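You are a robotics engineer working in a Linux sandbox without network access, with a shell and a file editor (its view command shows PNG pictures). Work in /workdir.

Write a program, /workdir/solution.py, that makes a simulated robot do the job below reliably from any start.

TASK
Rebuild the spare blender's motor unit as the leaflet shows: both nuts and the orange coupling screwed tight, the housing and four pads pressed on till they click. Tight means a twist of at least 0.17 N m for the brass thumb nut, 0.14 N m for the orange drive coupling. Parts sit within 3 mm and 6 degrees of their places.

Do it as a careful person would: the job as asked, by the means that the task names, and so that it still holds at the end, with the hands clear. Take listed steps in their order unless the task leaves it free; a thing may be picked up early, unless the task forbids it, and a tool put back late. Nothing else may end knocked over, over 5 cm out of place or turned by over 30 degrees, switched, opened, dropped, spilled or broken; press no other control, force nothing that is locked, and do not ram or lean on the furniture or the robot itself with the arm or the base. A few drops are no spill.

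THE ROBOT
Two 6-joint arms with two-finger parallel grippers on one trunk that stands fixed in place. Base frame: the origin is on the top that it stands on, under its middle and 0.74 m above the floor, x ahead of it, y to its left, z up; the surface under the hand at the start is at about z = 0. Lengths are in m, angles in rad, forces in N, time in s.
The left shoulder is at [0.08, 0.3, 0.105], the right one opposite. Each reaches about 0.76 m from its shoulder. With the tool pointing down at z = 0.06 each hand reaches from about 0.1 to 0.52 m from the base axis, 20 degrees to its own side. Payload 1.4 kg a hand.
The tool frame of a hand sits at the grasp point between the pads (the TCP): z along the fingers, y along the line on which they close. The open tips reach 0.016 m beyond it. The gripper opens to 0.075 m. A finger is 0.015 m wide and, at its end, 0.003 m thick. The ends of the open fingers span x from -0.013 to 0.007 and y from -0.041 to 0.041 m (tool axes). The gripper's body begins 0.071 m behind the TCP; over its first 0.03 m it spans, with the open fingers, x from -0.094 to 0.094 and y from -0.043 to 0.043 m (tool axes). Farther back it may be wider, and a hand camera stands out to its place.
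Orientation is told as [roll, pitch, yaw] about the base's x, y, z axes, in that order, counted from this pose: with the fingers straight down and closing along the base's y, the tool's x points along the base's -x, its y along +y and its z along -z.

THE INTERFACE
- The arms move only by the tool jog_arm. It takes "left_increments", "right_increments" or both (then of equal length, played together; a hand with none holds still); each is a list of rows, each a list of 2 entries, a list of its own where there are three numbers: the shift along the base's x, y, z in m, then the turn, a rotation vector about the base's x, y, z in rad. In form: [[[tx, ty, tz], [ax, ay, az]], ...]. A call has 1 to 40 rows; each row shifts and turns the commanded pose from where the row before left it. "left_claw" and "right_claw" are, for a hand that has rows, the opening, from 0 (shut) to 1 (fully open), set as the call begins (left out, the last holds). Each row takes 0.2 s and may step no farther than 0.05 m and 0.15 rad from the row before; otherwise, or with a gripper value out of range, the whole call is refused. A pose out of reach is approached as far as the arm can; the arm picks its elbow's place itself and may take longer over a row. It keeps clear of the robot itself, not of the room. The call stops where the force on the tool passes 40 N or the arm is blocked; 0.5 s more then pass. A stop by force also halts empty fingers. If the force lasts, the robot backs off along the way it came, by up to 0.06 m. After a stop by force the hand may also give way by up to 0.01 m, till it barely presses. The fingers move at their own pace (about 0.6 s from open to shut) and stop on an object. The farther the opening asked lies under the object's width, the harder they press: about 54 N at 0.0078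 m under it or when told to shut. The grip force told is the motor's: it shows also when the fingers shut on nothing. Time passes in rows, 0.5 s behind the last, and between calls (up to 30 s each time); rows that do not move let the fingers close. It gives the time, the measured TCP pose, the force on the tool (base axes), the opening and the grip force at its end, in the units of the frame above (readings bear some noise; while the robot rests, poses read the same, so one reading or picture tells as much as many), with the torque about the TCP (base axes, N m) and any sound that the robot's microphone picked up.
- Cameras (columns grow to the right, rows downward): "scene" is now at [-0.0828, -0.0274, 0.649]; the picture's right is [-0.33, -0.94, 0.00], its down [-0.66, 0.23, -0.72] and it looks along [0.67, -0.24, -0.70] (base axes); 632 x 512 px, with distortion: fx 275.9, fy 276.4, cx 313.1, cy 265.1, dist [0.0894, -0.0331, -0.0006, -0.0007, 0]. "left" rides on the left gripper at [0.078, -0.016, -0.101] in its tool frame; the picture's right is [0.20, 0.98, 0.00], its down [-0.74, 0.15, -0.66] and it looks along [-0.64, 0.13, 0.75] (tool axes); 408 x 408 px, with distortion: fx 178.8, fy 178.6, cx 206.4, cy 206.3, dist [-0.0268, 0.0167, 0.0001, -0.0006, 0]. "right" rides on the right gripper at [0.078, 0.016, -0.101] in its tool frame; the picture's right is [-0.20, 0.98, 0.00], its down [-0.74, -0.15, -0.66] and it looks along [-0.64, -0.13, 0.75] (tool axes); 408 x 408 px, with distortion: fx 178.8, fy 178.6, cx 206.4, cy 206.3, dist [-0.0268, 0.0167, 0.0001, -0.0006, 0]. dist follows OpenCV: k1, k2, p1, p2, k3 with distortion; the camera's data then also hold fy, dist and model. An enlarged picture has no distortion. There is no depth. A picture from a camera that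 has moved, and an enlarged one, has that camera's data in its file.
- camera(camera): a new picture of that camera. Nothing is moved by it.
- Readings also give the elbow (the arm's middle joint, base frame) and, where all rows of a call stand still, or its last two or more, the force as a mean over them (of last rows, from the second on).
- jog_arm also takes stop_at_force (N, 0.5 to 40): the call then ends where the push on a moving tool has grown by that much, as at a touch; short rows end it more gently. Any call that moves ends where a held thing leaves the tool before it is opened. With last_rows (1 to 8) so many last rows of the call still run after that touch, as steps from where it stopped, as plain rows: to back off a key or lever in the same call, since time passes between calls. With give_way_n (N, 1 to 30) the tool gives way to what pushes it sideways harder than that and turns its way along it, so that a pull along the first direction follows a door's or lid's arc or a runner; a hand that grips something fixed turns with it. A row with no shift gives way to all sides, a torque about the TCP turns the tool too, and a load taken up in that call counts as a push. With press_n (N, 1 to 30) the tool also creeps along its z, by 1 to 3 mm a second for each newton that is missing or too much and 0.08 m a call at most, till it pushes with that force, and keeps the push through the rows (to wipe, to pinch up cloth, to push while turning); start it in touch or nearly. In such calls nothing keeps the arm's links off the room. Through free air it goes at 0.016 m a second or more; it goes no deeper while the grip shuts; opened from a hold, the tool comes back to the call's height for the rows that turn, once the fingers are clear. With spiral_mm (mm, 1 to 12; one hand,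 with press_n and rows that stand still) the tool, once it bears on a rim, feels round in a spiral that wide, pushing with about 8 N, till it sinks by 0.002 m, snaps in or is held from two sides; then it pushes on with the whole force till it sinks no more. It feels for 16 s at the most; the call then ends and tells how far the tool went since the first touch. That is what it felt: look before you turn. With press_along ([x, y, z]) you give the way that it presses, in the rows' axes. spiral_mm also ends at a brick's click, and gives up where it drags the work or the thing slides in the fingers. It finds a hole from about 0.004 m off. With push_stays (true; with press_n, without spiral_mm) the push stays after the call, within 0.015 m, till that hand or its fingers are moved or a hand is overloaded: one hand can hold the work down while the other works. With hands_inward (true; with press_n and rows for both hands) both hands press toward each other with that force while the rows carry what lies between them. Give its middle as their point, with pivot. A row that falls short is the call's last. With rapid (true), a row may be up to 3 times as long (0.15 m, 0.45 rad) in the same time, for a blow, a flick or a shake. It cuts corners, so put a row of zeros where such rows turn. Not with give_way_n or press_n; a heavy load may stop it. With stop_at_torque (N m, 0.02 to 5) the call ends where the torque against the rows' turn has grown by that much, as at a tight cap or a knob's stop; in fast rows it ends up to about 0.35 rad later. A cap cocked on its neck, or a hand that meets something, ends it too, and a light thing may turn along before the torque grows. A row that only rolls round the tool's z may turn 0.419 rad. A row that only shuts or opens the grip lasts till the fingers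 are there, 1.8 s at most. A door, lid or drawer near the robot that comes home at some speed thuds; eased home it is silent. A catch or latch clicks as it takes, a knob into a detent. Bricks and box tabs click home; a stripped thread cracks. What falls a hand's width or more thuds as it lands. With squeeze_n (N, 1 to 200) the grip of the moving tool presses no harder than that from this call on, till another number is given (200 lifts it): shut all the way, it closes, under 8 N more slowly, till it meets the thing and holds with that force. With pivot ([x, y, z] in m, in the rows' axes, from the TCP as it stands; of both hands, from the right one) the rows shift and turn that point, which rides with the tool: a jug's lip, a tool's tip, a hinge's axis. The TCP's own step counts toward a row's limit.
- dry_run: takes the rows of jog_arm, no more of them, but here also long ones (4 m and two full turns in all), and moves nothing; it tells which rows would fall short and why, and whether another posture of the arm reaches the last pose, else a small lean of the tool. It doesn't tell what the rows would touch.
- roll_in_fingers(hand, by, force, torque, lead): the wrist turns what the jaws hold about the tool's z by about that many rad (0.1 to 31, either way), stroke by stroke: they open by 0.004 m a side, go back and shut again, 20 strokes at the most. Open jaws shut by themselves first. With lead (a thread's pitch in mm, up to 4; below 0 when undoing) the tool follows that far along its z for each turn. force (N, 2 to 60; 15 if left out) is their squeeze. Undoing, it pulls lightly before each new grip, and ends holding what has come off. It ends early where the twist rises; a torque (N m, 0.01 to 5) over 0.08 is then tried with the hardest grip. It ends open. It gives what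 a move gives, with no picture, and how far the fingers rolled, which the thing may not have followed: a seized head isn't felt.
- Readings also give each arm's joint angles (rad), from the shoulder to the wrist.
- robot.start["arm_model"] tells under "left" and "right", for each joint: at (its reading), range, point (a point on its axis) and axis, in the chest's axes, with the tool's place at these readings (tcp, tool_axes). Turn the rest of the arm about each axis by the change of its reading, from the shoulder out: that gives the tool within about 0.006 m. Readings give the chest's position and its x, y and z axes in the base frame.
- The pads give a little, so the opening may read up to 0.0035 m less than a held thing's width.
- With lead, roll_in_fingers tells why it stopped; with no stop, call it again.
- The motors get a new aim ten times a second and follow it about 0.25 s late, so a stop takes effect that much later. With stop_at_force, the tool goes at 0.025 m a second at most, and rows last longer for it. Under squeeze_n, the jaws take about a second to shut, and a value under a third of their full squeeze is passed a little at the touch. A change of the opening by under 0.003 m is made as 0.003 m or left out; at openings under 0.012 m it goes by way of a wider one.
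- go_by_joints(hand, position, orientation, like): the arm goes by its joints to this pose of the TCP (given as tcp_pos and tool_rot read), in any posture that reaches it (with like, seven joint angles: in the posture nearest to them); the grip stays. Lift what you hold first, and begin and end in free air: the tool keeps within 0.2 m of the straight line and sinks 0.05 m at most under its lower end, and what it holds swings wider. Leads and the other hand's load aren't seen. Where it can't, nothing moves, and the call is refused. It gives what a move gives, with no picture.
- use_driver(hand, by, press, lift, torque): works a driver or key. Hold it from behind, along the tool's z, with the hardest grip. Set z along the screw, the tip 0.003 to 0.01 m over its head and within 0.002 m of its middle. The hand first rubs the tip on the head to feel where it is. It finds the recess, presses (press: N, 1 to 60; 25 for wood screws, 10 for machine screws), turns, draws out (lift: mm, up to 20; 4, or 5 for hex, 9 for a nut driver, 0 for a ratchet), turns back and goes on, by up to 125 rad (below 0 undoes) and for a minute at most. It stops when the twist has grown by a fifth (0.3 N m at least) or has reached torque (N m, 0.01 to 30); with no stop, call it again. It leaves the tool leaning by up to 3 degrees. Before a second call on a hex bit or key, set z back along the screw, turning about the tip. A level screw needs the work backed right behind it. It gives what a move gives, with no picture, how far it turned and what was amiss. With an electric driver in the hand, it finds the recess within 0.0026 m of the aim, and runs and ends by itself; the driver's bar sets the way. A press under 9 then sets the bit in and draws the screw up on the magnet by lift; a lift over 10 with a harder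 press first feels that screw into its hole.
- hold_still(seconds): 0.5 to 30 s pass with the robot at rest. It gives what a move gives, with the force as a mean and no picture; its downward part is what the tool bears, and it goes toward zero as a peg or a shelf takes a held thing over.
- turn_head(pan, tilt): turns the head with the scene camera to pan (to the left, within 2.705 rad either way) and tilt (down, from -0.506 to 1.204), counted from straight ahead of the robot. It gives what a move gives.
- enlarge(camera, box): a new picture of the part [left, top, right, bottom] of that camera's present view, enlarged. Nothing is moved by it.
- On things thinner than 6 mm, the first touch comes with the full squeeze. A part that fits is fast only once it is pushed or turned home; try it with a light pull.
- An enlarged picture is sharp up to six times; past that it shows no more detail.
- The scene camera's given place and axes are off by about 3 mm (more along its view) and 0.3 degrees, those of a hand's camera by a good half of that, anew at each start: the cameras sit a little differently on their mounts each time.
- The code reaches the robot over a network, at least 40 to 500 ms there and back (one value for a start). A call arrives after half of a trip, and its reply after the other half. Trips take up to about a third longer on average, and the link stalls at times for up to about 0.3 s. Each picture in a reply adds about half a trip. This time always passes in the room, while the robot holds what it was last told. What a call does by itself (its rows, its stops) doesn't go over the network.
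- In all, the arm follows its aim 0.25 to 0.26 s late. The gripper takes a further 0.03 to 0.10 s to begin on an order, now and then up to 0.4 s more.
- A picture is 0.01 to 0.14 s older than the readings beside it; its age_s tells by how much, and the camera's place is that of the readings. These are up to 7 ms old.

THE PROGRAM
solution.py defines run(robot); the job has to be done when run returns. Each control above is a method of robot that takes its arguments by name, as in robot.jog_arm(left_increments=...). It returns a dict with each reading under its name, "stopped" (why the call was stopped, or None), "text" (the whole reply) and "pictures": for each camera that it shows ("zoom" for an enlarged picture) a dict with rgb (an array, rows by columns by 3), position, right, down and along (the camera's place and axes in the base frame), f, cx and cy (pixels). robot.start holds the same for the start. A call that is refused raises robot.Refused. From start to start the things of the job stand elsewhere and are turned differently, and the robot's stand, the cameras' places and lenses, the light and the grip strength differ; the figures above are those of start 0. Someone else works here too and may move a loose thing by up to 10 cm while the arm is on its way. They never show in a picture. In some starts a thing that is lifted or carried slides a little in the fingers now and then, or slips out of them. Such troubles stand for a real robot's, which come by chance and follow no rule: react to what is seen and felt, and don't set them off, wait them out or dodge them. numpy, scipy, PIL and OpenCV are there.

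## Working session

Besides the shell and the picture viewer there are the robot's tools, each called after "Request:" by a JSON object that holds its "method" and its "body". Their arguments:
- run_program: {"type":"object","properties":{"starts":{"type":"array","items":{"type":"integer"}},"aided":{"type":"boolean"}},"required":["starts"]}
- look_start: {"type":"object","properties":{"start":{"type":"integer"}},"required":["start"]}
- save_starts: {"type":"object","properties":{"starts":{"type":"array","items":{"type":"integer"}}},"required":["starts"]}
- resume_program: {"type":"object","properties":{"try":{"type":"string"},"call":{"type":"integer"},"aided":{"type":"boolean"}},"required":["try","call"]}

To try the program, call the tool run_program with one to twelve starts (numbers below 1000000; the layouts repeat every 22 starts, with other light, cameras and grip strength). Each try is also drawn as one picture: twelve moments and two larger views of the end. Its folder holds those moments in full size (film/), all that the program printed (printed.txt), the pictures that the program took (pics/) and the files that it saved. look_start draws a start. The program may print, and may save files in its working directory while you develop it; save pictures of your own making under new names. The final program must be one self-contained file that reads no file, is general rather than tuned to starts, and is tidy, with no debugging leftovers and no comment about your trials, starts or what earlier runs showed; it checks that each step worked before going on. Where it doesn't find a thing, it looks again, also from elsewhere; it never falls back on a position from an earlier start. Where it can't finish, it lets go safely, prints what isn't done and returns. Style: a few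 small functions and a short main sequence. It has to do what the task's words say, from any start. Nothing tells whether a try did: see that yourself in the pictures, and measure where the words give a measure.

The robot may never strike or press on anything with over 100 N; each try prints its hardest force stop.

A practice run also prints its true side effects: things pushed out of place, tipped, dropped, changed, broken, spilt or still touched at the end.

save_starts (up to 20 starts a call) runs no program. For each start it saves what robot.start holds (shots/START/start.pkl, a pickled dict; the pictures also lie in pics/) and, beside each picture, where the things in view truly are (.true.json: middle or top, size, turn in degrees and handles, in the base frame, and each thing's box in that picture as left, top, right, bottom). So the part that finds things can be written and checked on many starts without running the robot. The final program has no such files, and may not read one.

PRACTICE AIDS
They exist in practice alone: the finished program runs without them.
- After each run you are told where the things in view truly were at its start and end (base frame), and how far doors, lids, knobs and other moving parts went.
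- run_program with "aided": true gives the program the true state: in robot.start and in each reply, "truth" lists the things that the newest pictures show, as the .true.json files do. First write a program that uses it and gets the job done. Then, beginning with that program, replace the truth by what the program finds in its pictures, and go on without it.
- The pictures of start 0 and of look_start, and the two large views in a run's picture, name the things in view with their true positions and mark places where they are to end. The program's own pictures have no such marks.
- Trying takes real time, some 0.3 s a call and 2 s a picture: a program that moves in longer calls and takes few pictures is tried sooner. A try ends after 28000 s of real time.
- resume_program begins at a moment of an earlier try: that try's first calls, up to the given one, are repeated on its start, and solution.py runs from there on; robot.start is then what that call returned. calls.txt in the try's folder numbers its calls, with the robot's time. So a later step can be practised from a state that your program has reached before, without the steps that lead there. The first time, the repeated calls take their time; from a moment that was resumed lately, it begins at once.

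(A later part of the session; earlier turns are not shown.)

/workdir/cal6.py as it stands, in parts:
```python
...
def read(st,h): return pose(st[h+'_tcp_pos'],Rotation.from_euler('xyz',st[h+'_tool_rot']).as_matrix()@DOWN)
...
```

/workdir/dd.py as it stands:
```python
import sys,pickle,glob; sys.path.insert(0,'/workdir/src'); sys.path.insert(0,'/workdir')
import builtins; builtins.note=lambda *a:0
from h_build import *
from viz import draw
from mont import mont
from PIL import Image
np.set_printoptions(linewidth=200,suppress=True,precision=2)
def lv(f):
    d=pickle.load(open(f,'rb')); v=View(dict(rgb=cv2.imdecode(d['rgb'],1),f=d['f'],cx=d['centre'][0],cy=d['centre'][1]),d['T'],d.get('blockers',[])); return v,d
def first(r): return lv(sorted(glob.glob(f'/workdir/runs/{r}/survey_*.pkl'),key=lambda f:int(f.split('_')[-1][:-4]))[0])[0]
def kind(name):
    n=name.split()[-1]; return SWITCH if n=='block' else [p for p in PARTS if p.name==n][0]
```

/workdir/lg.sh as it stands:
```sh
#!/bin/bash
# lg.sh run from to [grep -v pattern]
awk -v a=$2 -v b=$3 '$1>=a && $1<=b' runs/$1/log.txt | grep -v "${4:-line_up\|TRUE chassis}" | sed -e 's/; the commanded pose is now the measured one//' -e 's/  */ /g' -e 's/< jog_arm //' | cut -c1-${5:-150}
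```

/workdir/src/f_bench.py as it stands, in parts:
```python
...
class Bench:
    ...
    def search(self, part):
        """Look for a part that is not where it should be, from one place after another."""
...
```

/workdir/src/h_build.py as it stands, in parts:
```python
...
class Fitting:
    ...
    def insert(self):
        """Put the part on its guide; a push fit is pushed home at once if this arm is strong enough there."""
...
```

```bash
cd /workdir; for s in 1 2; do echo == $s; ./lg.sh 027_start$s 0 2000 "line_up\|travel\|offsets\|at grip\|look #\|lying #" 170; done
```

```text
== 1
 8.6 survey 19
 63.3 gripped 0.0221 26.4 [-0.1 -0.4 -0.2 -4.4 0.1 -6.5]
 68.8 DROP nut [239.8 49.6 110.9]
 75.8 unit #7 chassis 0.78 d [ 3. -1.4 -4.3 4.5 2.6 -0. ] at [ 348.2 -220.4 -4.3]
 75.8 survey 19
 95.0 CHECKPOINT dropped nut call 51
 95.0 FELL nut [[0.363, 0.23, 0.015], [0.008, 0.022], -90.0, 0]
 95.0 FELL nut [[0.255, 0.039, 0.019], [0.004, 0.034], -167.0, 90]
 97.5 candidate nut [254. 36. 8.]
 127.6 candidate nut [272. 38. 8.]
 136.9 candidate nut [358.5 239.3 8. ]
 165.0 verdicts [(27, 58), (14, 1), (4, 5), (-1, 71), (-19, 123), (-25, 64), (-30, 58), (-57, 65)]
 165.0 turn nut left 4.613 0.02246 [160. 0. 0.]
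 165.0 leans [63. 23. 34. 5.]
 182.7 TROUBLE the nut is not where it was
 192.4 unit #15 chassis 0.78 d [ 3. -1.5 -4.3 4.4 2.7 -0.1] at [ 348.3 -220.4 -4.3]
 192.4 survey 19
 213.9 candidate nut [254. 36. 8.]
 244.1 candidate nut [272. 38. 8.]
 253.5 candidate nut [368. 116. 8.]
 277.2 verdicts [(37, 73), (25, 90), (16, 69), (7, 3), (5, 89), (0, 177), (-2, 91), (-3, 5)]
 277.2 turn nut left 0.7107 0.02246 [160. 0. 0.]
 277.2 leans [90. 46. 34. 9.]
 290.2 TROUBLE the nut is not where it was
 296.8 unit #23 chassis 0.77 d [ 3. -1.4 -4.3 4.4 2.7 -0.1] at [ 348.2 -220.4 -4.3]
 296.8 survey 19
 317.5 candidate nut [254. 36. 8.]
 348.2 candidate nut [272. 38. 8.]
 357.4 candidate nut [356.7 239.1 8. ]
 384.6 verdicts [(27, 57), (12, 1), (2, 5), (-4, 71), (-22, 123), (-33, 58), (-55, 115), (-68, 88)]
 384.6 turn nut left 5.662 0.02246 [160. 0. 0.]
 384.6 leans [64. 23. 34. 6.]
 393.8 TROUBLE the nut is not where it was
 402.3 NOW nut [[0.363, 0.23, 0.015], [0.008, 0.022], -90.0, 0]
 402.3 NOW nut [[0.255, 0.039, 0.019], [0.004, 0.034], -167.0, 90]
 414.2 gripped 0.0174 26.5 [ 0.8 0.8 0.8 -2.3 6.5 0.5]
 420.8 DROP switch [205.9 -29.7 109.1]
 427.6 unit #33 chassis 0.77 d [ 3. -1.4 -4.3 4.3 2.7 -0. ] at [ 348.2 -220.4 -4.3]
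 427.6 survey 18
 445.9 CHECKPOINT dropped switch call 220
 445.9 FELL block [[0.22, 0.023, 0.019], [0.0, 0.038], -50.0, 82]
 448.4 candidate switch [202. 30. 0.]
 479.9 verdicts [(96, 92), (96, 88), (94, 92), (93, 88), (-1, 98), (-56, 114), (-83, 90)]
 479.9 turn switch left 0.6429 0.05217 [160. 0. 0.]
 479.9 leans [83. 34. 40. 8.]
 513.8 gripped 0.051 21 [-0.4 -3.2 0.5 -6.5 -4. -3.4]
 528.1 set down [ -3.8 -3.5 5.1 -18.9 25.9 12.3] [-0.3, -0.4, 4.2]
 558.6 verdicts [(139, 1), (120, 179), (120, 1), (-48, 102), (-61, 94), (-63, 86), (-68, 89), (-97, 88)]
 558.6 RECOVERED switch [157.1 -13.9 9.7]
 584.5 NOW block [[0.166, 0.005, 0.021], [0.0, 0.042], 102.0, 0]
 597.6 gripped 0.0151 8.9 [-1.7 0.7 -2. 0.2 9.8 -1.3]
 598.8 left hand out of reach, approached as far as the arm can: row 14 (row 14: the arm would meet the robot's body; short by 0.007 m and 0.052 rad)
 602.5 TROUBLE the left arm was stopped on its way
 619.4 gripped 0.0298 21.2 [-0.9 0.7 -1.3 1.6 3. 2.4]
 620.6 right hand out of reach, approached as far as the arm can: row 23 (row 23: the arm would meet the robot's body; short by 0.007 m and 0.035 rad)
 626.8 TROUBLE the right arm was stopped on its way
 626.8 heard: thud
 641.6 gripped 0.0268 27.1 [-0.7 -0.1 -0.9 4.8 -3. 1.4]
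 642.8 right hand out of reach, approached as far as the arm can: row 29 (row 29: the arm would meet the robot's body; short by 0.009 m and 0.035 rad)
 649.7 DROP washer [ 267.7 -201.8 121.2]
 649.7 heard: thud
 650.8 heard: thud
 657.1 unit #46 chassis 0.78 d [ 3. -1.5 -4.3 4.1 2.5 0. ] at [ 348.3 -220.4 -4.3]
 657.1 survey 17
 677.4 CHECKPOINT dropped washer call 306
 677.4 FELL washer [[0.243, -0.186, 0.002], [0.0, 0.004], -18.0, 180]
 680.0 candidate washer [ 238.4 -183.2 8. ]
 707.2 candidate washer [ 246. -184. 0.]
 707.2 candidate washer [ 228. -180. 0.]
 707.2 candidate washer [ 234. -198. 0.]
 719.5 candidate washer [420. 384. 0.]
 751.1 candidate washer [364. 400. 0.]
 803.9 candidate washer [ 250. -193.5 8. ]
 803.9 candidate washer [ 250. -202. 0.]
 835.2 verdicts [(99, 1), (82, 8), (77, 2), (-37, 122), (-40, 58), (-42, 125), (-54, 59), (-57, 54), (-64, 99), (-73, 97), (-74, 57)]
 835.2 RECOVERED washer [ 239.6 -190.5 -7.6]
 846.0 NOW washer [[0.243, -0.186, 0.002], [0.0, 0.004], -18.0, 180]
 846.0 DONE
== 2
 9.2 survey 19
 72.8 gripped 0.0211 23.1 [-0.6 0.6 0.6 -0.2 0.5 -1.4]
 79.8 DROP capacitor [275.7 136.3 122.1]
 79.8 heard: thud
 88.1 unit #7 chassis 0.81 d [ 4.1 0.7 -6. -0.7 7. 0.2] at [341.9 69.2 -6. ]
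 88.1 survey 18
 111.1 CHECKPOINT dropped capacitor call 51
 111.1 FELL capacitor [[0.277, 0.141, 0.011], [-0.004, 0.026], -83.0, 90]
 114.2 candidate capacitor [258. 144. 0.]
 146.8 verdicts [(150, 88), (149, 88), (105, 85), (104, 85), (99, 89), (26, 102), (-41, 123), (-44, 123), (-81, 88), (-107, 66), (-117, 100)]
 146.8 turn capacitor right 4.767 0.02165 [160. 0. 0.]
 146.8 leans [88. 40. 40. 8.]
 181.0 gripped 0.0207 22.3 [ 0.7 2.6 -2.2 10.7 4.2 -3.2]
 191.7 set down [-2.3 1.9 1.8 13.1 23.5 -2.8] [0.7, 0.5, 3.4]
 217.0 verdicts [(94, 1), (87, 1), (53, 174), (25, 174), (-38, 91), (-44, 91), (-48, 133), (-60, 116)]
 217.0 RECOVERED capacitor [162.9 2.3 1.8]
 231.0 NOW capacitor [[0.171, 0.003, 0.021], [0.0, 0.042], -145.0, 0]
 246.2 gripped 0.0152 7.9 [-0.7 0.5 0.8 -2.2 -0.5 -2.4]
 247.5 TROUBLE the left arm cannot reach [0.2 0.2 0.1]
 262.4 gripped 0.0207 21.6 [-0.5 0.2 -0.5 -1.5 1.6 -0.4]
 263.7 left hand out of reach, approached as far as the arm can: row 19 (row 19: the arm would meet the robot's body; short by 0.007 m and 0.052 rad)
 268.9 TROUBLE the left arm was stopped on its way
 288.2 gripped 0.0164 12.8 [ 0.1 0.2 -1.7 4.1 4. 3.7]
 294.1 DROP pad [163.5 27.8 105.1]
 295.3 heard: thud
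 302.1 unit #21 chassis 0.81 d [ 4. 0.7 -5.9 -0.4 6.9 -0.1] at [341.8 69.2 -5.9]
 302.1 survey 17
 324.6 CHECKPOINT dropped pad call 139
 324.6 FELL pad [[0.244, -0.208, 0.016], [0.008, 0.023], -87.0, 0]
 324.6 FELL pad [[0.069, 0.098, 0.008], [0.0, 0.015], 7.0, 180]
 327.8 candidate pad [66. 96. 0.]
 338.8 candidate pad [ 64. 112. 0.]
 338.8 candidate pad [ 40. -438. 0.]
 355.1 candidate pad [502. 260. 8.]
 385.6 verdicts [(102, 129), (101, 129), (87, 129), (74, 51), (60, 51), (-28, 85), (-30, 80), (-31, 51), (-34, 101), (-44, 69), (-52, 62), (-56, 65)]
 385.6 turn pad left inf None [120. 120. 0.]
 385.6 TROUBLE no hand gets at the fallen pad
 400.7 set down [-0.7 -0.1 -3.4 -1.5 3.2 -0.5] [-0.4, -0.9, 2.3]
 411.8 unit #26 chassis 0.81 d [ 4. 0.7 -5.9 -0.5 7.1 -0. ] at [341.8 69.2 -5.9]
 411.8 survey 18
 435.7 candidate pad [66. 96. 0.]
 446.7 candidate pad [ 64. 112. 0.]
 446.7 candidate pad [156. 22. 0.]
 478.2 candidate pad [496. 262. 8.]
 506.2 verdicts [(96, 126), (70, 127), (58, 50), (45, 54), (40, 98), (34, 50), (-16, 88), (-28, 91), (-30, 79), (-63, 105), (-72, 115), (-75, 65)]
 506.2 turn pad left inf None [120. 120. 0.]
 506.2 TROUBLE no hand gets at the fallen pad
 518.1 unit #33 chassis 0.80 d [ 4. 0.7 -5.9 -0.4 7. -0.1] at [341.8 69.2 -5.9]
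 518.1 survey 17
 540.6 candidate pad [66. 96. 0.]
 551.6 candidate pad [ 64. 112. 0.]
 551.6 candidate pad [156. 22. 0.]
 582.4 candidate pad [492. 262. 8.]
 608.9 verdicts [(63, 116), (51, 116), (48, 64), (43, 64), (-22, 76), (-40, 65), (-48, 65), (-56, 116)]
 608.9 turn pad left inf None [120. 120. 0.]
 608.9 TROUBLE no hand gets at the fallen pad
 620.3 NOW pad [[0.244, -0.208, 0.016], [0.008, 0.023], -87.0, 0]
 620.3 NOW pad [[0.069, 0.098, 0.008], [0.0, 0.015], 7.0, 180]
 632.2 gripped 0.0562 22.8 [-0.7 1.2 -0.5 6.2 -0.2 2.1]
 637.5 DROP ring [199.1 -9. 104.4]
 644.7 unit #42 chassis 0.81 d [ 4. 0.7 -5.9 -0.3 7.1 0.2] at [341.8 69.2 -5.9]
 644.7 survey 16
 666.4 CHECKPOINT dropped ring call 306
 666.4 FELL ring [[0.378, -0.136, 0.029], [-0.009, 0.068], 133.0, 90]
 669.7 candidate ring [ 396. -136. 0.]
 694.8 verdicts [(10, 65), (-14, 84), (-18, 96), (-22, 93), (-23, 93), (-23, 89), (-26, 87), (-78, 65)]
 694.8 turn ring right 2.479 0.0577 [ 120. -120. 0.]
 694.8 leans [64. 6. 57. 13.]
 707.6 TROUBLE the ring is not where it was
 714.8 unit #47 chassis 0.81 d [ 4. 0.7 -5.9 -0.6 7.1 -0.1] at [341.8 69.2 -5.9]
 714.8 survey 16
 740.3 candidate ring [ 396. -136. 0.]
 767.5 verdicts [(19, 62), (0, 85), (-9, 95), (-19, 92), (-20, 88), (-42, 87), (-60, 65), (-61, 93)]
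 767.5 turn ring right 2.621 0.0577 [ 120. -120. 0.]
 767.5 leans [64. 6. 57. 13.]
 781.8 TROUBLE the ring is not where it was
 789.0 unit #52 chassis 0.81 d [ 4. 0.7 -5.9 -0.6 7.1 -0.1] at [341.8 69.2 -5.9]
 789.0 survey 17
 814.5 candidate ring [ 396. -136. 0.]
 841.7 verdicts [(14, 64), (-8, 95), (-11, 90), (-13, 85), (-40, 93), (-42, 87), (-46, 89), (-56, 92)]
 841.7 turn ring right 2.478 0.0577 [ 120. -120. 0.]
 841.7 leans [64. 6. 57. 13.]
 855.7 TROUBLE the ring is not where it was
 863.0 NOW ring [[0.378, -0.136, 0.029], [-0.009, 0.068], 133.0, 90]
 863.0 DONE
```

```bash
cd /workdir && for s in 0 6; do echo == $s; ./lg.sh 027_start$s 0 2000 "line_up\|travel\|offsets\|at grip\|look #\|lying #\|unit #\|heard" 140; done
```

```text
== 0
 8.6 survey 19
 56.0 TROUBLE the capacitor is not where it was
 66.8 gripped 0.022 26.1 [-2.1 0.7 -1.2 -3.6 5.8 2.5]
 72.1 DROP nut [230.3 36.2 103.1]
 78.7 survey 19
 96.6 CHECKPOINT dropped nut call 53
 96.6 FELL nut [[0.365, 0.223, 0.015], [0.008, 0.022], -88.0, 0]
 96.6 FELL nut [[0.294, -0.073, 0.007], [0.0, 0.014], -116.0, 180]
 99.2 candidate nut [292.8 -75.3 0. ]
 130.6 candidate nut [294. -70. 0.]
 130.6 candidate nut [412. 112. 8.]
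 165.1 candidate nut [428. 120. 8.]
 173.4 candidate nut [428. 112. 8.]
 179.4 candidate nut [292.3 -64.2 0. ]
 179.4 candidate nut [430. 112. 8.]
 184.7 candidate nut [364.4 225.9 8. ]
 214.2 verdicts [(15, 70), (-10, 91), (-24, 50), (-32, 117), (-40, 117), (-43, 64), (-46, 90), (-48, 7), (-56, 6), (-58, 75), (-67, 86), (-7
 214.2 turn nut left 7.553 0.02248 [160. 0. 0.]
 214.2 leans [63. 23. 34. 6.]
 233.3 TROUBLE the nut is not where it was
 243.1 survey 19
 264.3 candidate nut [292.9 -75.3 0. ]
 293.3 candidate nut [294. -80. 0.]
 293.3 candidate nut [412. 112. 8.]
 325.9 verdicts [(33, 103), (7, 93), (7, 90), (3, 66), (-4, 64), (-6, 115), (-10, 68), (-12, 119)]
 325.9 turn nut left 3.615 0.02267 [160. 0. 0.]
 325.9 leans [90. 23. 29. 85.]
 334.5 TROUBLE the nut is not where it was
 342.3 survey 19
 362.3 candidate nut [292.8 -75.3 0. ]
 392.3 verdicts [(27, 178), (26, 3), (21, 178), (-13, 69), (-25, 87), (-36, 52), (-78, 125)]
 392.3 turn nut left 4.311 0.02307 [160. 0. 0.]
 392.3 leans [178. 40. 34. 105.]
 420.4 stopped in row 1 (left hand): the force on the tool passed its limit at 40 N (the readings are from after the stop)
 422.0 gripped 0.0206 21.4 [ 12.4 -10.2 4.6 -40. -33.6 14.1]
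 432.0 set down [ 3.6 -0.4 13.5 21.7 -33.1 -31.6] [-1.3, -2.0, 9.4]
 466.4 candidate nut [159.6 -9.8 0. ]
 481.6 verdicts [(99, 90), (7, 90), (-15, 127), (-38, 128), (-39, 76), (-42, 123), (-45, 56)]
 481.6 turn nut left 0.9729 0.02246 [160. 0. 0.]
 481.6 leans [90. 40. 34. 15.]
 504.0 gripped 0.0206 26.2 [ 2.1 -4. 6.5 -11.1 -9.1 11.1]
 518.4 set down [ 0.5 -0.8 2.4 -1. 1.9 15.8] [-1.2, 3.1, 4.8]
 539.8 verdicts [(79, 1), (77, 1), (-13, 84), (-17, 179), (-19, 81), (-22, 55), (-33, 56), (-34, 60)]
 539.8 RECOVERED nut [165.4 -8.1 5.7]
 553.0 NOW nut [[0.365, 0.222, 0.015], [0.008, 0.022], -88.0, 0]
 553.0 NOW nut [[0.163, -0.004, 0.007], [0.0, 0.014], -66.0, 0]
 567.1 gripped 0.0294 53.4 [-0.6 0.9 1.5 -3. -3.3 -6.6]
 573.9 DROP motor [359.6 60.2 65.5]
 580.7 survey 16
 600.4 CHECKPOINT dropped motor call 282
 600.4 FELL motor [[0.286, 0.103, 0.042], [0.002, 0.081], -122.0, 83]
 603.0 candidate motor [292. 98. 8.]
 644.1 verdicts [(-31, 90), (-54, 85), (-91, 75), (-122, 119), (-130, 162), (-144, 163), (-146, 112), (-150, 109), (-162, 58), (-182, 101), 
 644.1 turn motor left 0.965 0.02948 [120. 120. 0.]
 644.1 leans [90. 23. 52. 16.]
 674.4 stopped in row 4 (left hand): the force on the tool passed its limit at 41 N (the readings are from after the stop)
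 678.7 stopped in row 8 (left hand): the force on the tool passed its limit at 43 N (the readings are from after the stop)
 682.1 gripped 0 38.5 [ -4.9 -5.8 45.1 -91.1 50.8 35.6]
 683.3 TROUBLE the fingers did not close on the motor
 689.2 survey 17
 711.4 candidate motor [272. 64. 8.]
 756.1 verdicts [(459, 82), (458, 82), (457, 82), (-7, 117), (-64, 177), (-71, 177), (-85, 157), (-91, 114), (-115, 121), (-116, 99), (-168,
 756.1 turn motor left 0.2826 0.02918 [120. 120. 0.]
 756.1 leans [82. 52. 29. 2.]
 785.7 gripped 0.0294 54.1 [ 0.2 -0.6 0.1 0.5 -0.3 0.3]
 795.1 set down [ 0.4 -1.7 -2.2 -7.7 -0.2 4.4] [1.6, -1.4, -1.0]
 825.5 verdicts [(300, 1), (299, 1), (33, 167), (-22, 98), (-29, 117), (-92, 116), (-100, 79), (-164, 113)]
 825.5 RECOVERED motor [126.6 109.9 9.1]
 845.6 NOW motor [[0.123, 0.113, 0.064], [0.0, 0.128], -71.0, 0]
 858.6 gripped 0.0168 10.8 [-1.3 0.1 -1.5 6. -0.2 -7. ]
 859.8 TROUBLE the right arm cannot reach [ 0.2 -0.3 0.1]
 884.0 gripped 0.0189 25.9 [-0.8 -0. -1.8 2.8 3.3 -0.8]
 890.8 DROP fan [174.9 -93.7 106.8]
 898.6 survey 17
 919.2 CHECKPOINT dropped fan call 405
 919.2 FELL fan [[0.178, -0.168, 0.01], [0.0, 0.019], -168.0, 180]
 921.8 candidate fan [ 188. -178. 0.]
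 928.4 candidate fan [400. 416. 0.]
 963.0 candidate fan [320. 326. 0.]
 987.3 verdicts [(17, 91), (-10, 112), (-15, 91), (-18, 129), (-18, 116), (-21, 92), (-33, 72), (-44, 69)]
 987.3 turn fan left inf None [ 120. -120. 0.]
 987.3 TROUBLE no hand gets at the fallen fan
1008.6 set down [-1.5 0.1 -1.8 4. 9. -0.6] [0.6, -0.6, 5.2]
1018.2 survey 17
1039.6 candidate fan [ 188. -178. 0.]
1047.0 candidate fan [412. 424. 0.]
1081.3 candidate fan [322. 326. 0.]
1107.3 verdicts [(-15, 86), (-21, 97), (-42, 70), (-50, 69), (-56, 85), (-58, 93), (-59, 87), (-62, 112), (-65, 115), (-72, 120), (-74, 54),
1107.3 turn fan left inf None [ 120. -120. 0.]
1107.3 TROUBLE no hand gets at the fallen fan
1119.5 survey 17
1135.5 candidate fan [ 188. -178. 0.]
1142.6 candidate fan [410. 426. 0.]
1172.7 candidate fan [320. 326. 0.]
1194.7 verdicts [(20, 92), (12, 111), (3, 70), (-3, 109), (-25, 113), (-26, 91), (-32, 66), (-34, 117)]
1194.7 turn fan left inf None [ 120. -120. 0.]
1194.7 TROUBLE no hand gets at the fallen fan
1204.0 NOW fan [[0.178, -0.168, 0.01], [0.0, 0.019], -168.0, 180]
1204.0 DONE
== 6
 9.5 survey 19
 73.9 gripped 0.0175 21.3 [-0. -0.2 -1.3 1.5 2.8 -6.2]
 81.4 DROP switch [215.5 39.6 112.9]
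 89.2 survey 18
 113.7 CHECKPOINT dropped switch call 50
 113.7 FELL block [[0.083, -0.006, 0.02], [-0.005, 0.045], 90.0, 33]
 117.3 candidate switch [ 88. -14. 0.]
 134.1 candidate switch [229.2 129.7 14.7]
 210.1 verdicts [(-59, 61), (-105, 97), (-105, 67), (-110, 83), (-114, 119), (-115, 82), (-119, 61), (-126, 120), (-126, 119), (-127, 113), 
 210.1 turn switch left 0.6158 0.02379 [140. -40. 0.]
 210.1 leans [61. 6. 40. 16.]
 239.6 TROUBLE the switch is not where it was
 247.2 survey 18
 273.9 candidate switch [ 88. -14. 0.]
 290.4 candidate switch [229.2 129.7 14.7]
 366.7 verdicts [(-61, 61), (-63, 119), (-74, 97), (-96, 61), (-102, 83), (-109, 84), (-114, 119), (-114, 96), (-114, 67), (-120, 113), (-12
 366.7 turn switch left 0.7363 0.01804 [140. -40. 0.]
 366.7 leans [61. 17. 40. 4.]
 394.8 TROUBLE the switch is not where it was
 403.6 survey 18
 429.6 candidate switch [ 88. -14. 0.]
 445.9 candidate switch [229.2 129.7 14.7]
 517.4 verdicts [(-61, 96), (-64, 84), (-67, 118), (-73, 62), (-104, 85), (-106, 92), (-109, 115), (-113, 65), (-118, 118), (-121, 62), (-12
 517.4 turn switch left 1.141 0.01943 [140. -40. 0.]
 517.4 leans [94. 34. 46. 14.]
 542.8 TROUBLE the switch is not where it was
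 550.3 NOW block [[0.083, -0.006, 0.02], [-0.005, 0.045], 90.0, 33]
 564.1 gripped 0.0221 21.7 [-0.3 0.2 -1.5 -7.3 1.8 5.3]
 565.5 left hand out of reach, approached as far as the arm can: row 20 (row 20: the arm would meet the robot's body; short by 0.014 m and 0
 571.0 TROUBLE the left arm was stopped on its way
 586.8 gripped 0.0191 21.3 [ 0.3 0.3 -0.4 0.8 3.2 -4.1]
 595.0 DROP fan [229. 70.3 102.4]
 603.4 survey 17
 626.0 CHECKPOINT dropped fan call 181
 626.0 FELL fan [[0.26, 0.083, 0.042], [0.004, 0.08], -155.0, 64]
 629.6 candidate fan [288.6 77.2 14.7]
 662.4 candidate fan [250.9 65.4 14.7]
 694.2 verdicts [(145, 65), (140, 65), (3, 116), (-38, 104), (-39, 122), (-50, 112), (-51, 91), (-51, 88), (-57, 115), (-89, 69), (-121, 39)
 694.2 turn fan left 0.2011 0.05795 [140. -40. 0.]
 694.2 leans [65. 34. 29. 2.]
 717.3 gripped 0.0531 21.2 [ 0.7 0.9 -1.4 4.7 5.4 -0.4]
 727.3 set down [-0.2 -1.6 4.3 -5.1 4.5 0.9] [0.3, -0.4, 5.8]
 744.4 verdicts [(97, 2), (83, 2), (-18, 101), (-24, 103), (-31, 83), (-33, 91), (-60, 119), (-78, 123)]
 744.4 RECOVERED fan [133.2 -45.7 7.6]
 758.0 NOW fan [[0.16, -0.029, 0.01], [0.0, 0.019], -117.0, 0]
 773.6 gripped 0.0294 21.2 [-1.5 -0.2 -1.3 4.2 7.7 2.8]
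 779.7 DROP coupling [216.1 -96.5 97.4]
 788.5 survey 18
 813.5 CHECKPOINT dropped coupling call 252
 817.0 candidate coupling [224.1 -90.2 0. ]
 852.4 verdicts [(73, 18), (25, 163), (-29, 81), (-33, 124), (-33, 105), (-60, 70), (-67, 54)]
 852.4 turn coupling left 0.1989 0.03162 [120. 120. 0.]
 852.4 leans [18. 0. 17. 2.]
 883.0 gripped 0.0314 20.5 [ 1.4 0.9 -3.3 7.5 -3.9 1.3]
 892.8 set down [ -0.9 -1.4 5.9 -11.8 22. 6.9] [1.1, 2.9, 13.2]
 918.9 verdicts [(72, 1), (70, 1), (19, 179), (-13, 91), (-18, 82), (-31, 89), (-31, 88)]
 918.9 RECOVERED coupling [132. 136. 6.1]
 946.5 gripped 0.029 57.1 [ 0.8 0.1 -1.2 -6.9 5.8 -2.8]
 954.1 TROUBLE the left arm was stopped on its way
 954.1 DONE
```

```bash
cd /workdir && cat mont.py; grep "lying #" runs/027_start1/log.txt | head -8 | cut -c1-60; grep "lying #" runs/027_start2/log.txt | tail -9 | head -3 | cut -c1-60; grep "lying #" runs/027_start1/log.txt | tail -12 | cut -c1-60
```

```text
import sys
from PIL import Image
def mont(files, out, cols=2, scale=1.0):
    ims=[Image.open(f).convert('RGB') if isinstance(f,str) else f for f in files]
    ims=[i.resize((int(i.width*scale),int(i.height*scale)),Image.LANCZOS) for i in ims]
    w=max(i.width for i in ims);h=max(i.height for i in ims)
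    rows=(len(ims)+cols-1)//cols
    m=Image.new('RGB',(w*cols,h*rows))
    for k,i in enumerate(ims): m.paste(i,((k%cols)*w,(k//cols)*h))
    m.save(out)
if __name__=='__main__':
    mont(sys.argv[4:],sys.argv[1],int(sys.argv[2]),float(sys.argv[3]))
 106.2 lying #8 nut 0.12 d [0. 0. 0. 0. 0. 0.] at [237.6  32
 115.5 lying #9 nut 0.28 d [0. 0. 0. 0. 0. 0.] at [246.4  34
 127.6 lying #10 nut 0.07 d [0. 0. 0. 0. 0. 0.] at [247.7  3
 142.4 lying #11 nut 0.28 d [0. 0. 0. 0. 0. 0.] at [358.6 23
 152.3 lying #12 nut 0.14 d [0. 0. 0. 0. 0. 0.] at [358.  23
 165.0 lying #13 nut 0.50 d [0. 0. 0. 0. 0. 0.] at [375.9 24
 222.8 lying #16 nut 0.14 d [0. 0. 0. 0. 0. 0.] at [236.2  3
 232.0 lying #17 nut 0.22 d [0. 0. 0. 0. 0. 0.] at [246.1  3
 678.9 lying #43 ring 0.42 d [0. 0. 0. 0. 0. 0.] at [ 431.1 
 686.0 lying #44 ring -0.00 d [0. 0. 0. 0. 0. 0.] at [ 431.5
 694.8 lying #45 ring 0.28 d [0. 0. 0. 0. 0. 0.] at [ 408.7 
 687.3 lying #47 washer 0.15 d [0. 0. 0. 0. 0. 0.] at [ 242.
 695.2 lying #48 washer 0.08 d [0. 0. 0. 0. 0. 0.] at [ 240.
 707.2 lying #49 washer 0.04 d [0. 0. 0. 0. 0. 0.] at [ 241.
 724.4 lying #50 washer 0.00 d [0. 0. 0. 0. 0. 0.] at [417.4
 732.3 lying #51 washer 0.08 d [0. 0. 0. 0. 0. 0.] at [431.8
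 743.1 lying #52 washer 0.04 d [0. 0. 0. 0. 0. 0.] at [412.1
 757.0 lying #53 washer 0.00 d [0. 0. 0. 0. 0. 0.] at [369.8
 765.0 lying #54 washer 0.10 d [0. 0. 0. 0. 0. 0.] at [338.9
 776.0 lying #55 washer 0.40 d [0. 0. 0. 0. 0. 0.] at [327.8
 816.2 lying #56 washer 0.22 d [0. 0. 0. 0. 0. 0.] at [ 237.
 824.0 lying #57 washer 0.33 d [0. 0. 0. 0. 0. 0.] at [ 239.
 835.2 lying #58 washer 0.33 d [0. 0. 0. 0. 0. 0.] at [ 241.
```

```bash
cd /workdir && python mont.py /tmp/a.png 3 0.62 runs/027_start1/v/{008,009,010,011,012,013,047,048,049}.jpg && python mont.py /tmp/b.png 3 0.62 runs/027_start2/v/{043,044,045}.jpg runs/027_start0/v/{$(grep "lying #" runs/027_start0/log.txt | head -3 | sed 's/.*#\([0-9]*\).*/\1/' | xargs printf "%03d,")008}.jpg; python -c "
from PIL import Image; print(Image.open('/tmp/a.png').size)"
```

```text
(756, 756)Traceback (most recent call last):
  File "/workdir/mont.py", line 12, in <module>
    mont(sys.argv[4:],sys.argv[1],int(sys.argv[2]),float(sys.argv[3]))
    ~~~~^^^^^^^^^^^^^^^^^^^^^^^^^^^^^^^^^^^^^^^^^^^^^^^^^^^^^^^^^^^^^^
  File "/workdir/mont.py", line 4, in mont
    ims=[Image.open(f).convert('RGB') if isinstance(f,str) else f for f in files]
         ~~~~~~~~~~^^^
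    fp = builtins.open(filename, "rb")
FileNotFoundError: [Errno 2] No such file or directory: 'runs/027_start0/v/{009,010,011,008}.jpg'
```

View /tmp/a.png

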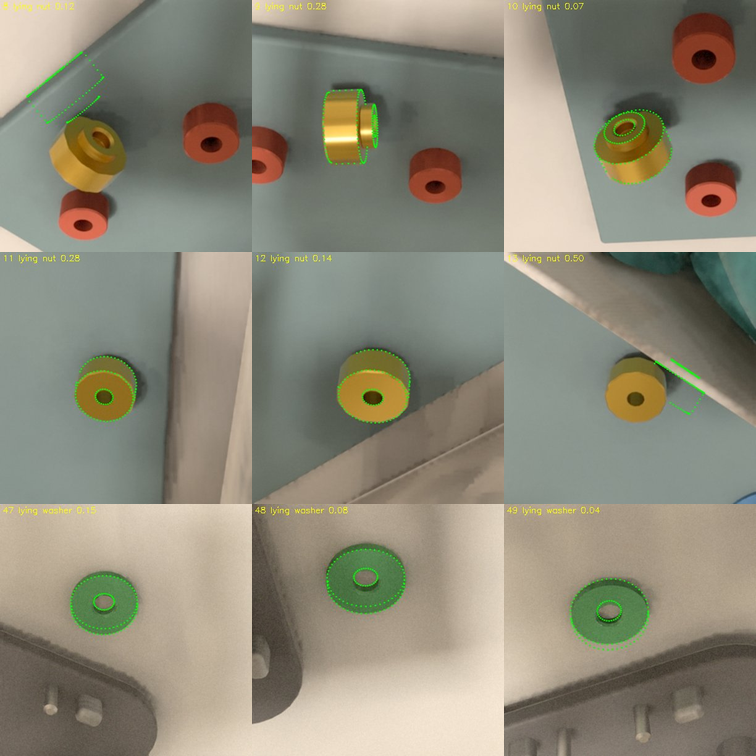

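View /tmp/b.png

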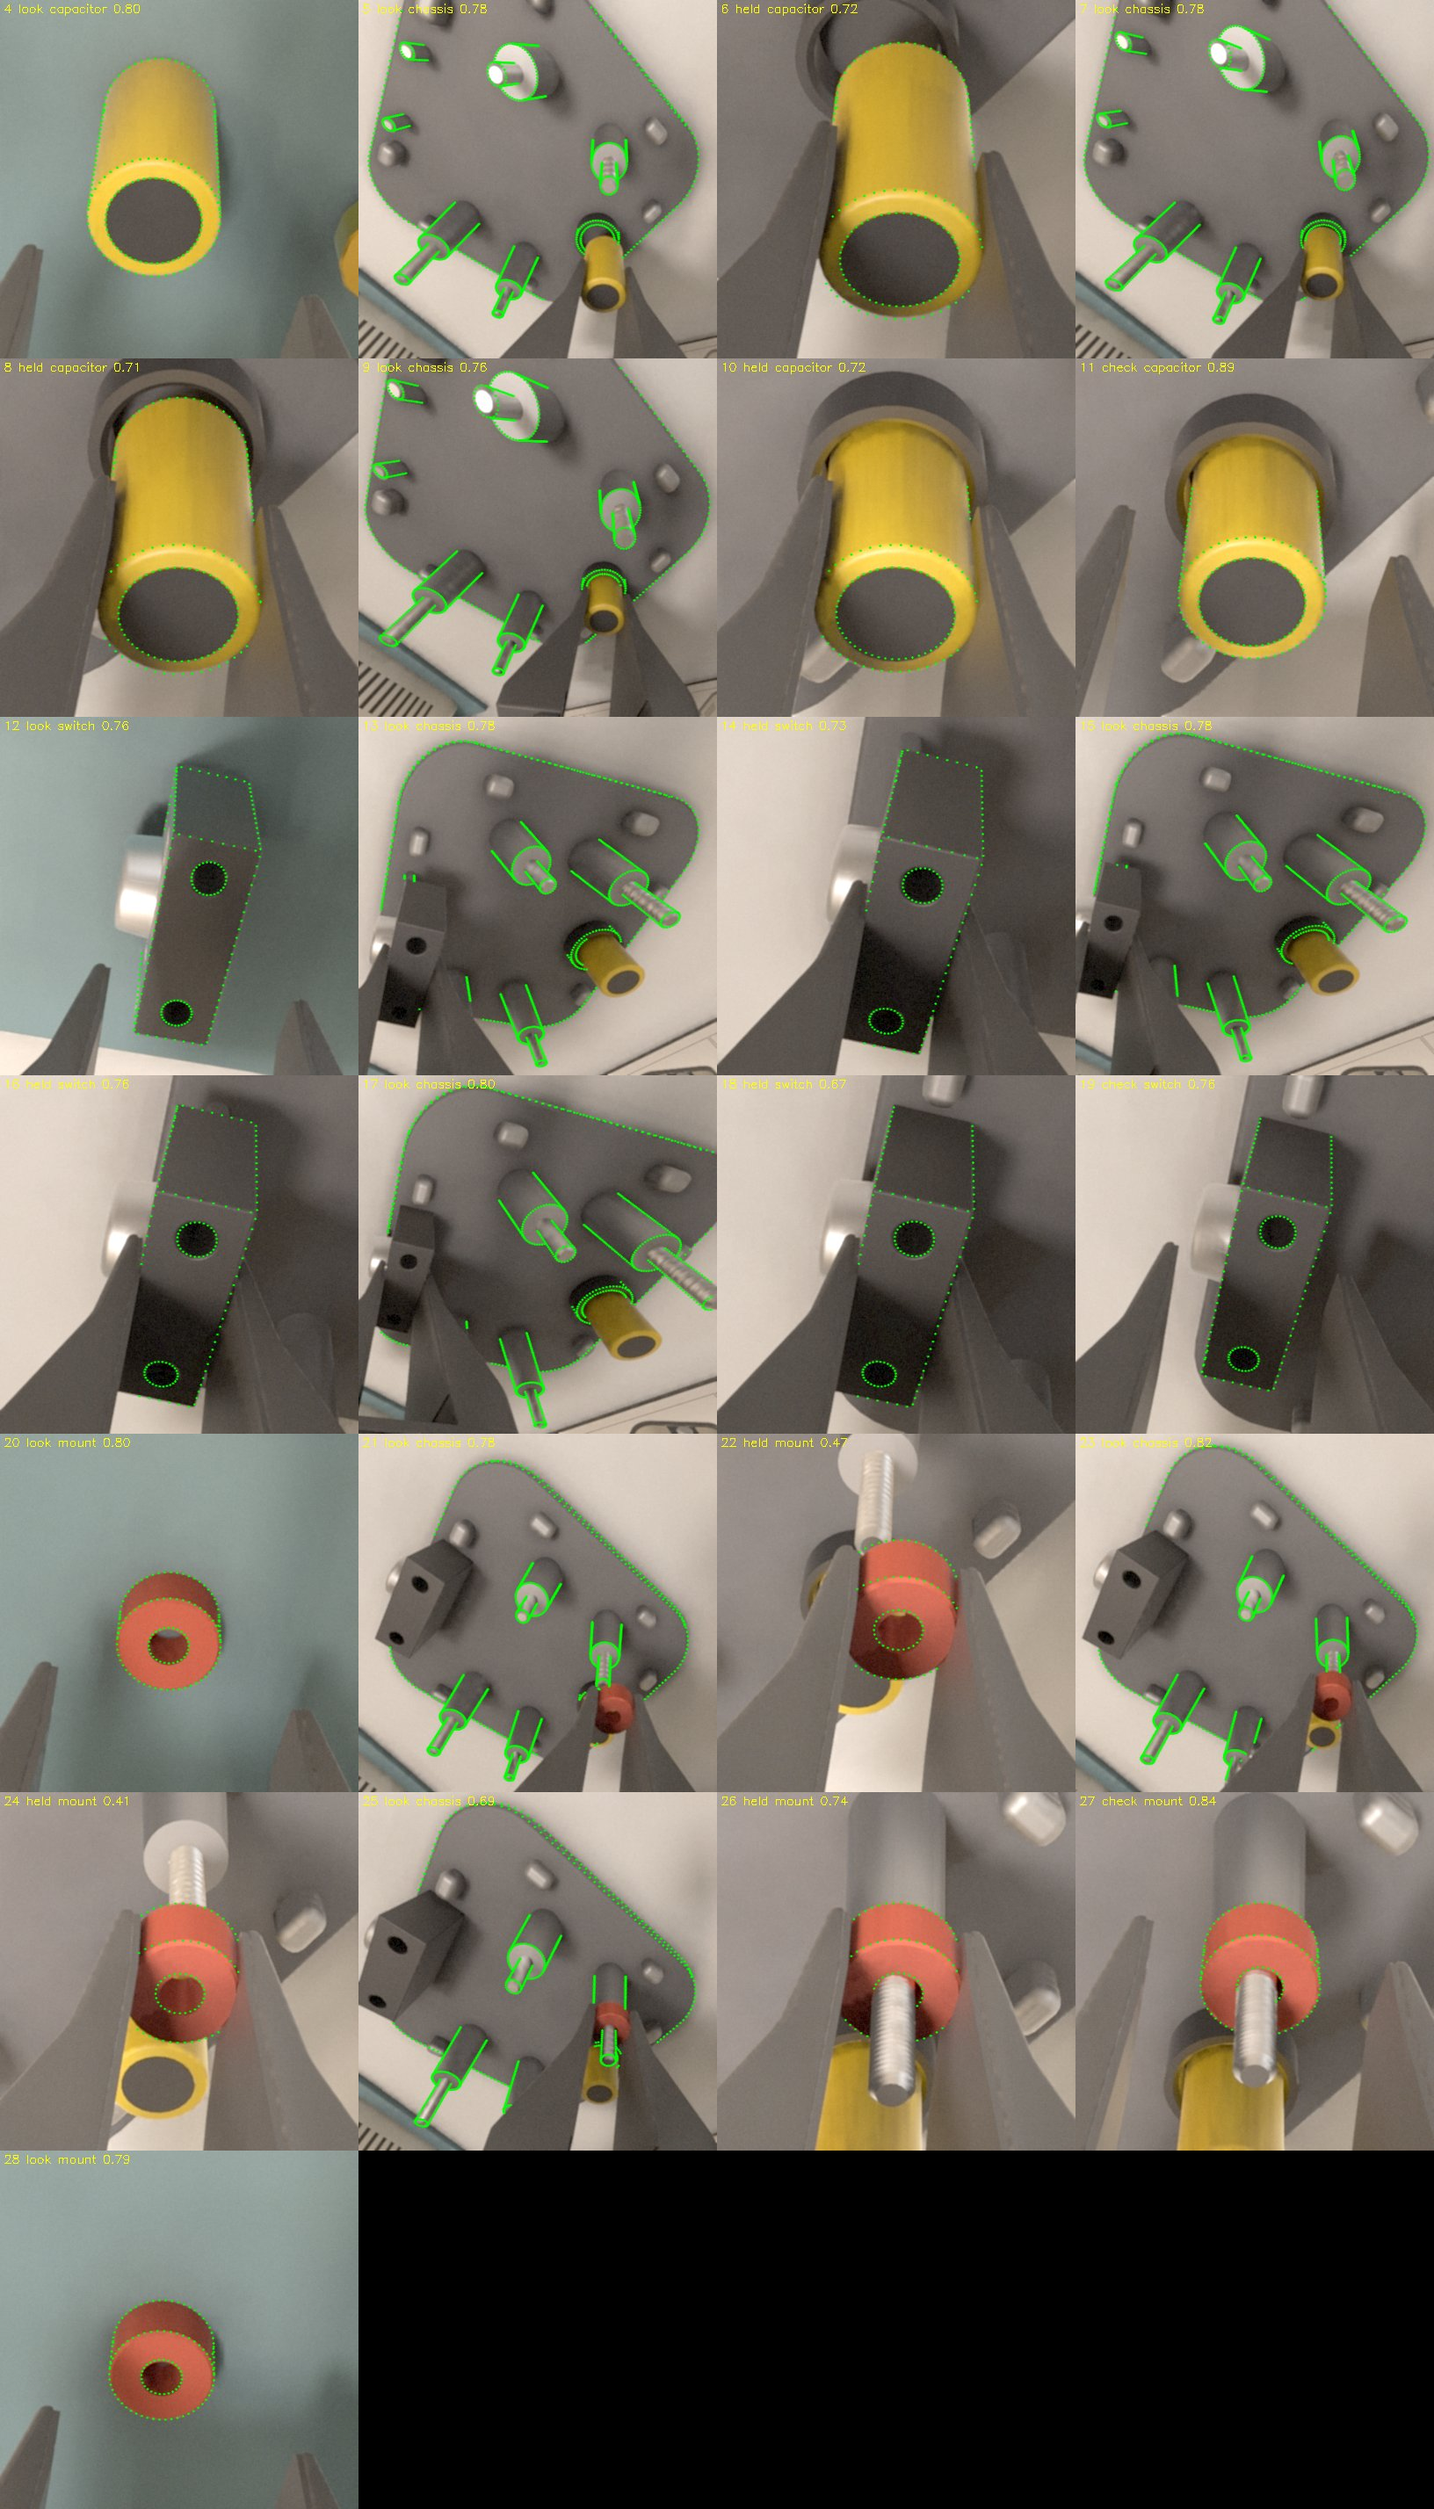

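```bash
cd /workdir && cat > lie.py <<'E'
import sys,re; sys.path.insert(0,'/workdir')
from dd import *
def centre_point(v,z):
    ray=v.T[:3,:3]@np.r_[(np.array(v.rgb.shape[1::-1])/2-v.centre)/v.f,1]; return v.T[:3,3]+ray*(z-v.T[2,3])/ray[2]
def groups(pattern='027_*'):
    out=[]
    for d in sorted(glob.glob('/workdir/runs/'+pattern)):
        L=open(d+'/log.txt').read().split('\n'); cur=None; G=[]
        truth=[(i,l.split()[2],eval(l[l.index('['):])) for i,l in enumerate(L) if re.match(r'\s*[\d.]+ (FELL|NOW) ',l)]
        for i,l in enumerate(L):
            m=re.search(r'lying #(\d+) (\w+)',l)
            if m:
                if cur is None: cur=[i,m[2],[]]; G.append(cur)
                cur[2].append(f'{d}/v/{int(m[1]):03d}.pkl')
            elif re.search('candidate|verdicts|survey|set down',l): cur=None
        for i,name,fs in G:
            part=kind(name); v=lv(fs[0])[0]; p=centre_point(v,0.004+part.size/2)
            moved=lambda j:any('gripped' in l for l in L[min(i,j):max(i,j)])
            c=[(norm(p[:2]-t[0][:2]),t) for j,n,t in truth if kind(n) is part and not moved(j)]
            dist,t=min(c,default=(9,None),key=lambda x:x[0])
            out.append(dict(run=d[-6:],part=part,files=fs,point=p,tilt=t[3] if dist<0.025+part.size/2 else None,truth=t))
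    return out
if __name__=='__main__':
    for k,g in enumerate(groups()): print(k,g['run'],g['part'].name,[f[-7:-4] for f in g['files']],np.round(g['point']*1000),g['tilt'])
E
python lie.py
```

```text
0 start0 nut ['009', '010', '011'] [290. -77.  11.] 180
1 start0 nut ['012', '013', '014'] [414. 111.  11.] None
2 start0 nut ['015', '016', '017'] [367. 226.  11.] 0
3 start0 nut ['020', '021', '022'] [290. -78.  11.] 180
4 start0 nut ['023', '024', '025'] [414. 111.  11.] None
5 start0 nut ['028', '029', '030'] [290. -78.  11.] 180
6 start0 nut ['033', '034'] [158.  -3.  11.] None
7 start0 nut ['035', '036'] [158.  -6.  11.] None
8 start0 nut ['039', '040'] [158.  -3.  11.] 0
9 start0 motor ['044', '045', '046'] [294.  97.  41.] 83
10 start0 motor ['050', '051', '052'] [274.  63.  41.] None
11 start0 motor ['055', '056'] [119. 117.  41.] 0
12 start0 fan ['062', '063', '064'] [397. 414.  19.] None
13 start0 fan ['065', '066', '067'] [317. 325.  19.] None
14 start0 fan ['069', '070', '071'] [409. 422.  19.] None
15 start0 fan ['072', '073', '074'] [319. 325.  19.] None
16 start0 fan ['076', '077', '078'] [407. 424.  19.] None
17 start0 fan ['079', '080', '081'] [317. 325.  19.] None
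18 start1 nut ['008', '009', '010'] [256.  33.  11.] 90
19 start1 nut ['011', '012', '013'] [361. 239.  11.] 0
20 start1 nut ['016', '017', '018'] [256.  33.  11.] 90
21 start1 nut ['019', '020', '021'] [371. 115.  11.] None
22 start1 nut ['024', '025', '026'] [256.  33.  11.] 90
23 start1 nut ['027', '028', '029'] [359. 239.  11.] 0
24 start1 switch ['034', '035'] [200.  33.  21.] 82
25 start1 switch ['038', '039'] [159.   3.  21.] 0
26 start1 washer ['047', '048', '049'] [ 240. -182.   11.] 180
27 start1 washer ['050', '051', '052'] [417. 383.  11.] None
28 start1 washer ['053', '054', '055'] [361. 399.  11.] None
29 start1 washer ['056', '057', '058'] [ 247. -203.   11.] 180
30 start2 capacitor ['008', '009', '010'] [255. 146.  16.] 90
31 start2 capacitor ['013', '014'] [158.   3.  16.] 0
32 start2 pad ['022'] [69. 93. 10.] 180
33 start2 pad ['023', '024', '025'] [505. 260.  10.] None
34 start2 pad ['027'] [69. 93. 10.] 180
35 start2 pad ['028', '029'] [155.  19.  10.] None
36 start2 pad ['030', '031', '032'] [498. 262.  10.] None
37 start2 pad ['034'] [69. 93. 10.] 180
38 start2 pad ['035', '036'] [155.  19.  10.] None
39 start2 pad ['037', '038', '039'] [494. 262.  10.] None
40 start2 ring ['043', '044', '045'] [ 393. -137.   19.] 90
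41 start2 ring ['048', '049', '050'] [ 393. -137.   19.] 90
42 start2 ring ['053', '054', '055'] [ 393. -137.   19.] 90
43 start6 switch ['008'] [ 92. -10.  21.] 33
44 start6 switch ['009', '010', '011'] [235. 125.  21.] None
45 start6 switch ['014'] [ 92. -10.  21.] 33
46 start6 switch ['015', '016', '017'] [235. 125.  21.] None
47 start6 switch ['020'] [ 92. -10.  21.] 33
48 start6 switch ['021', '022', '023'] [235. 125.  21.] None
49 start6 fan ['030', '031', '032'] [294.  73.  19.] 64
50 start6 fan ['033', '034', '035'] [256.  61.  19.] 64
51 start6 fan ['038', '039'] [139. -37.  19.] 0
52 start6 coupling ['043', '044', '045'] [221. -93.  13.] None
53 start6 coupling ['048', '049'] [119. 116.  13.] None
```

```bash
cd /workdir && python mont.py /tmp/a.png 6 0.55 runs/027_start0/v/{009,010,011,044,045,046,033,034,035,036,039,040}.jpg runs/027_start2/v/{043,044,045,023,024,025,022}.jpg runs/027_start6/v/{008,030,031,032,033,043,044,045}.jpg runs/027_start1/v/{034,035,038}.jpg
```

```text
(no output)
```

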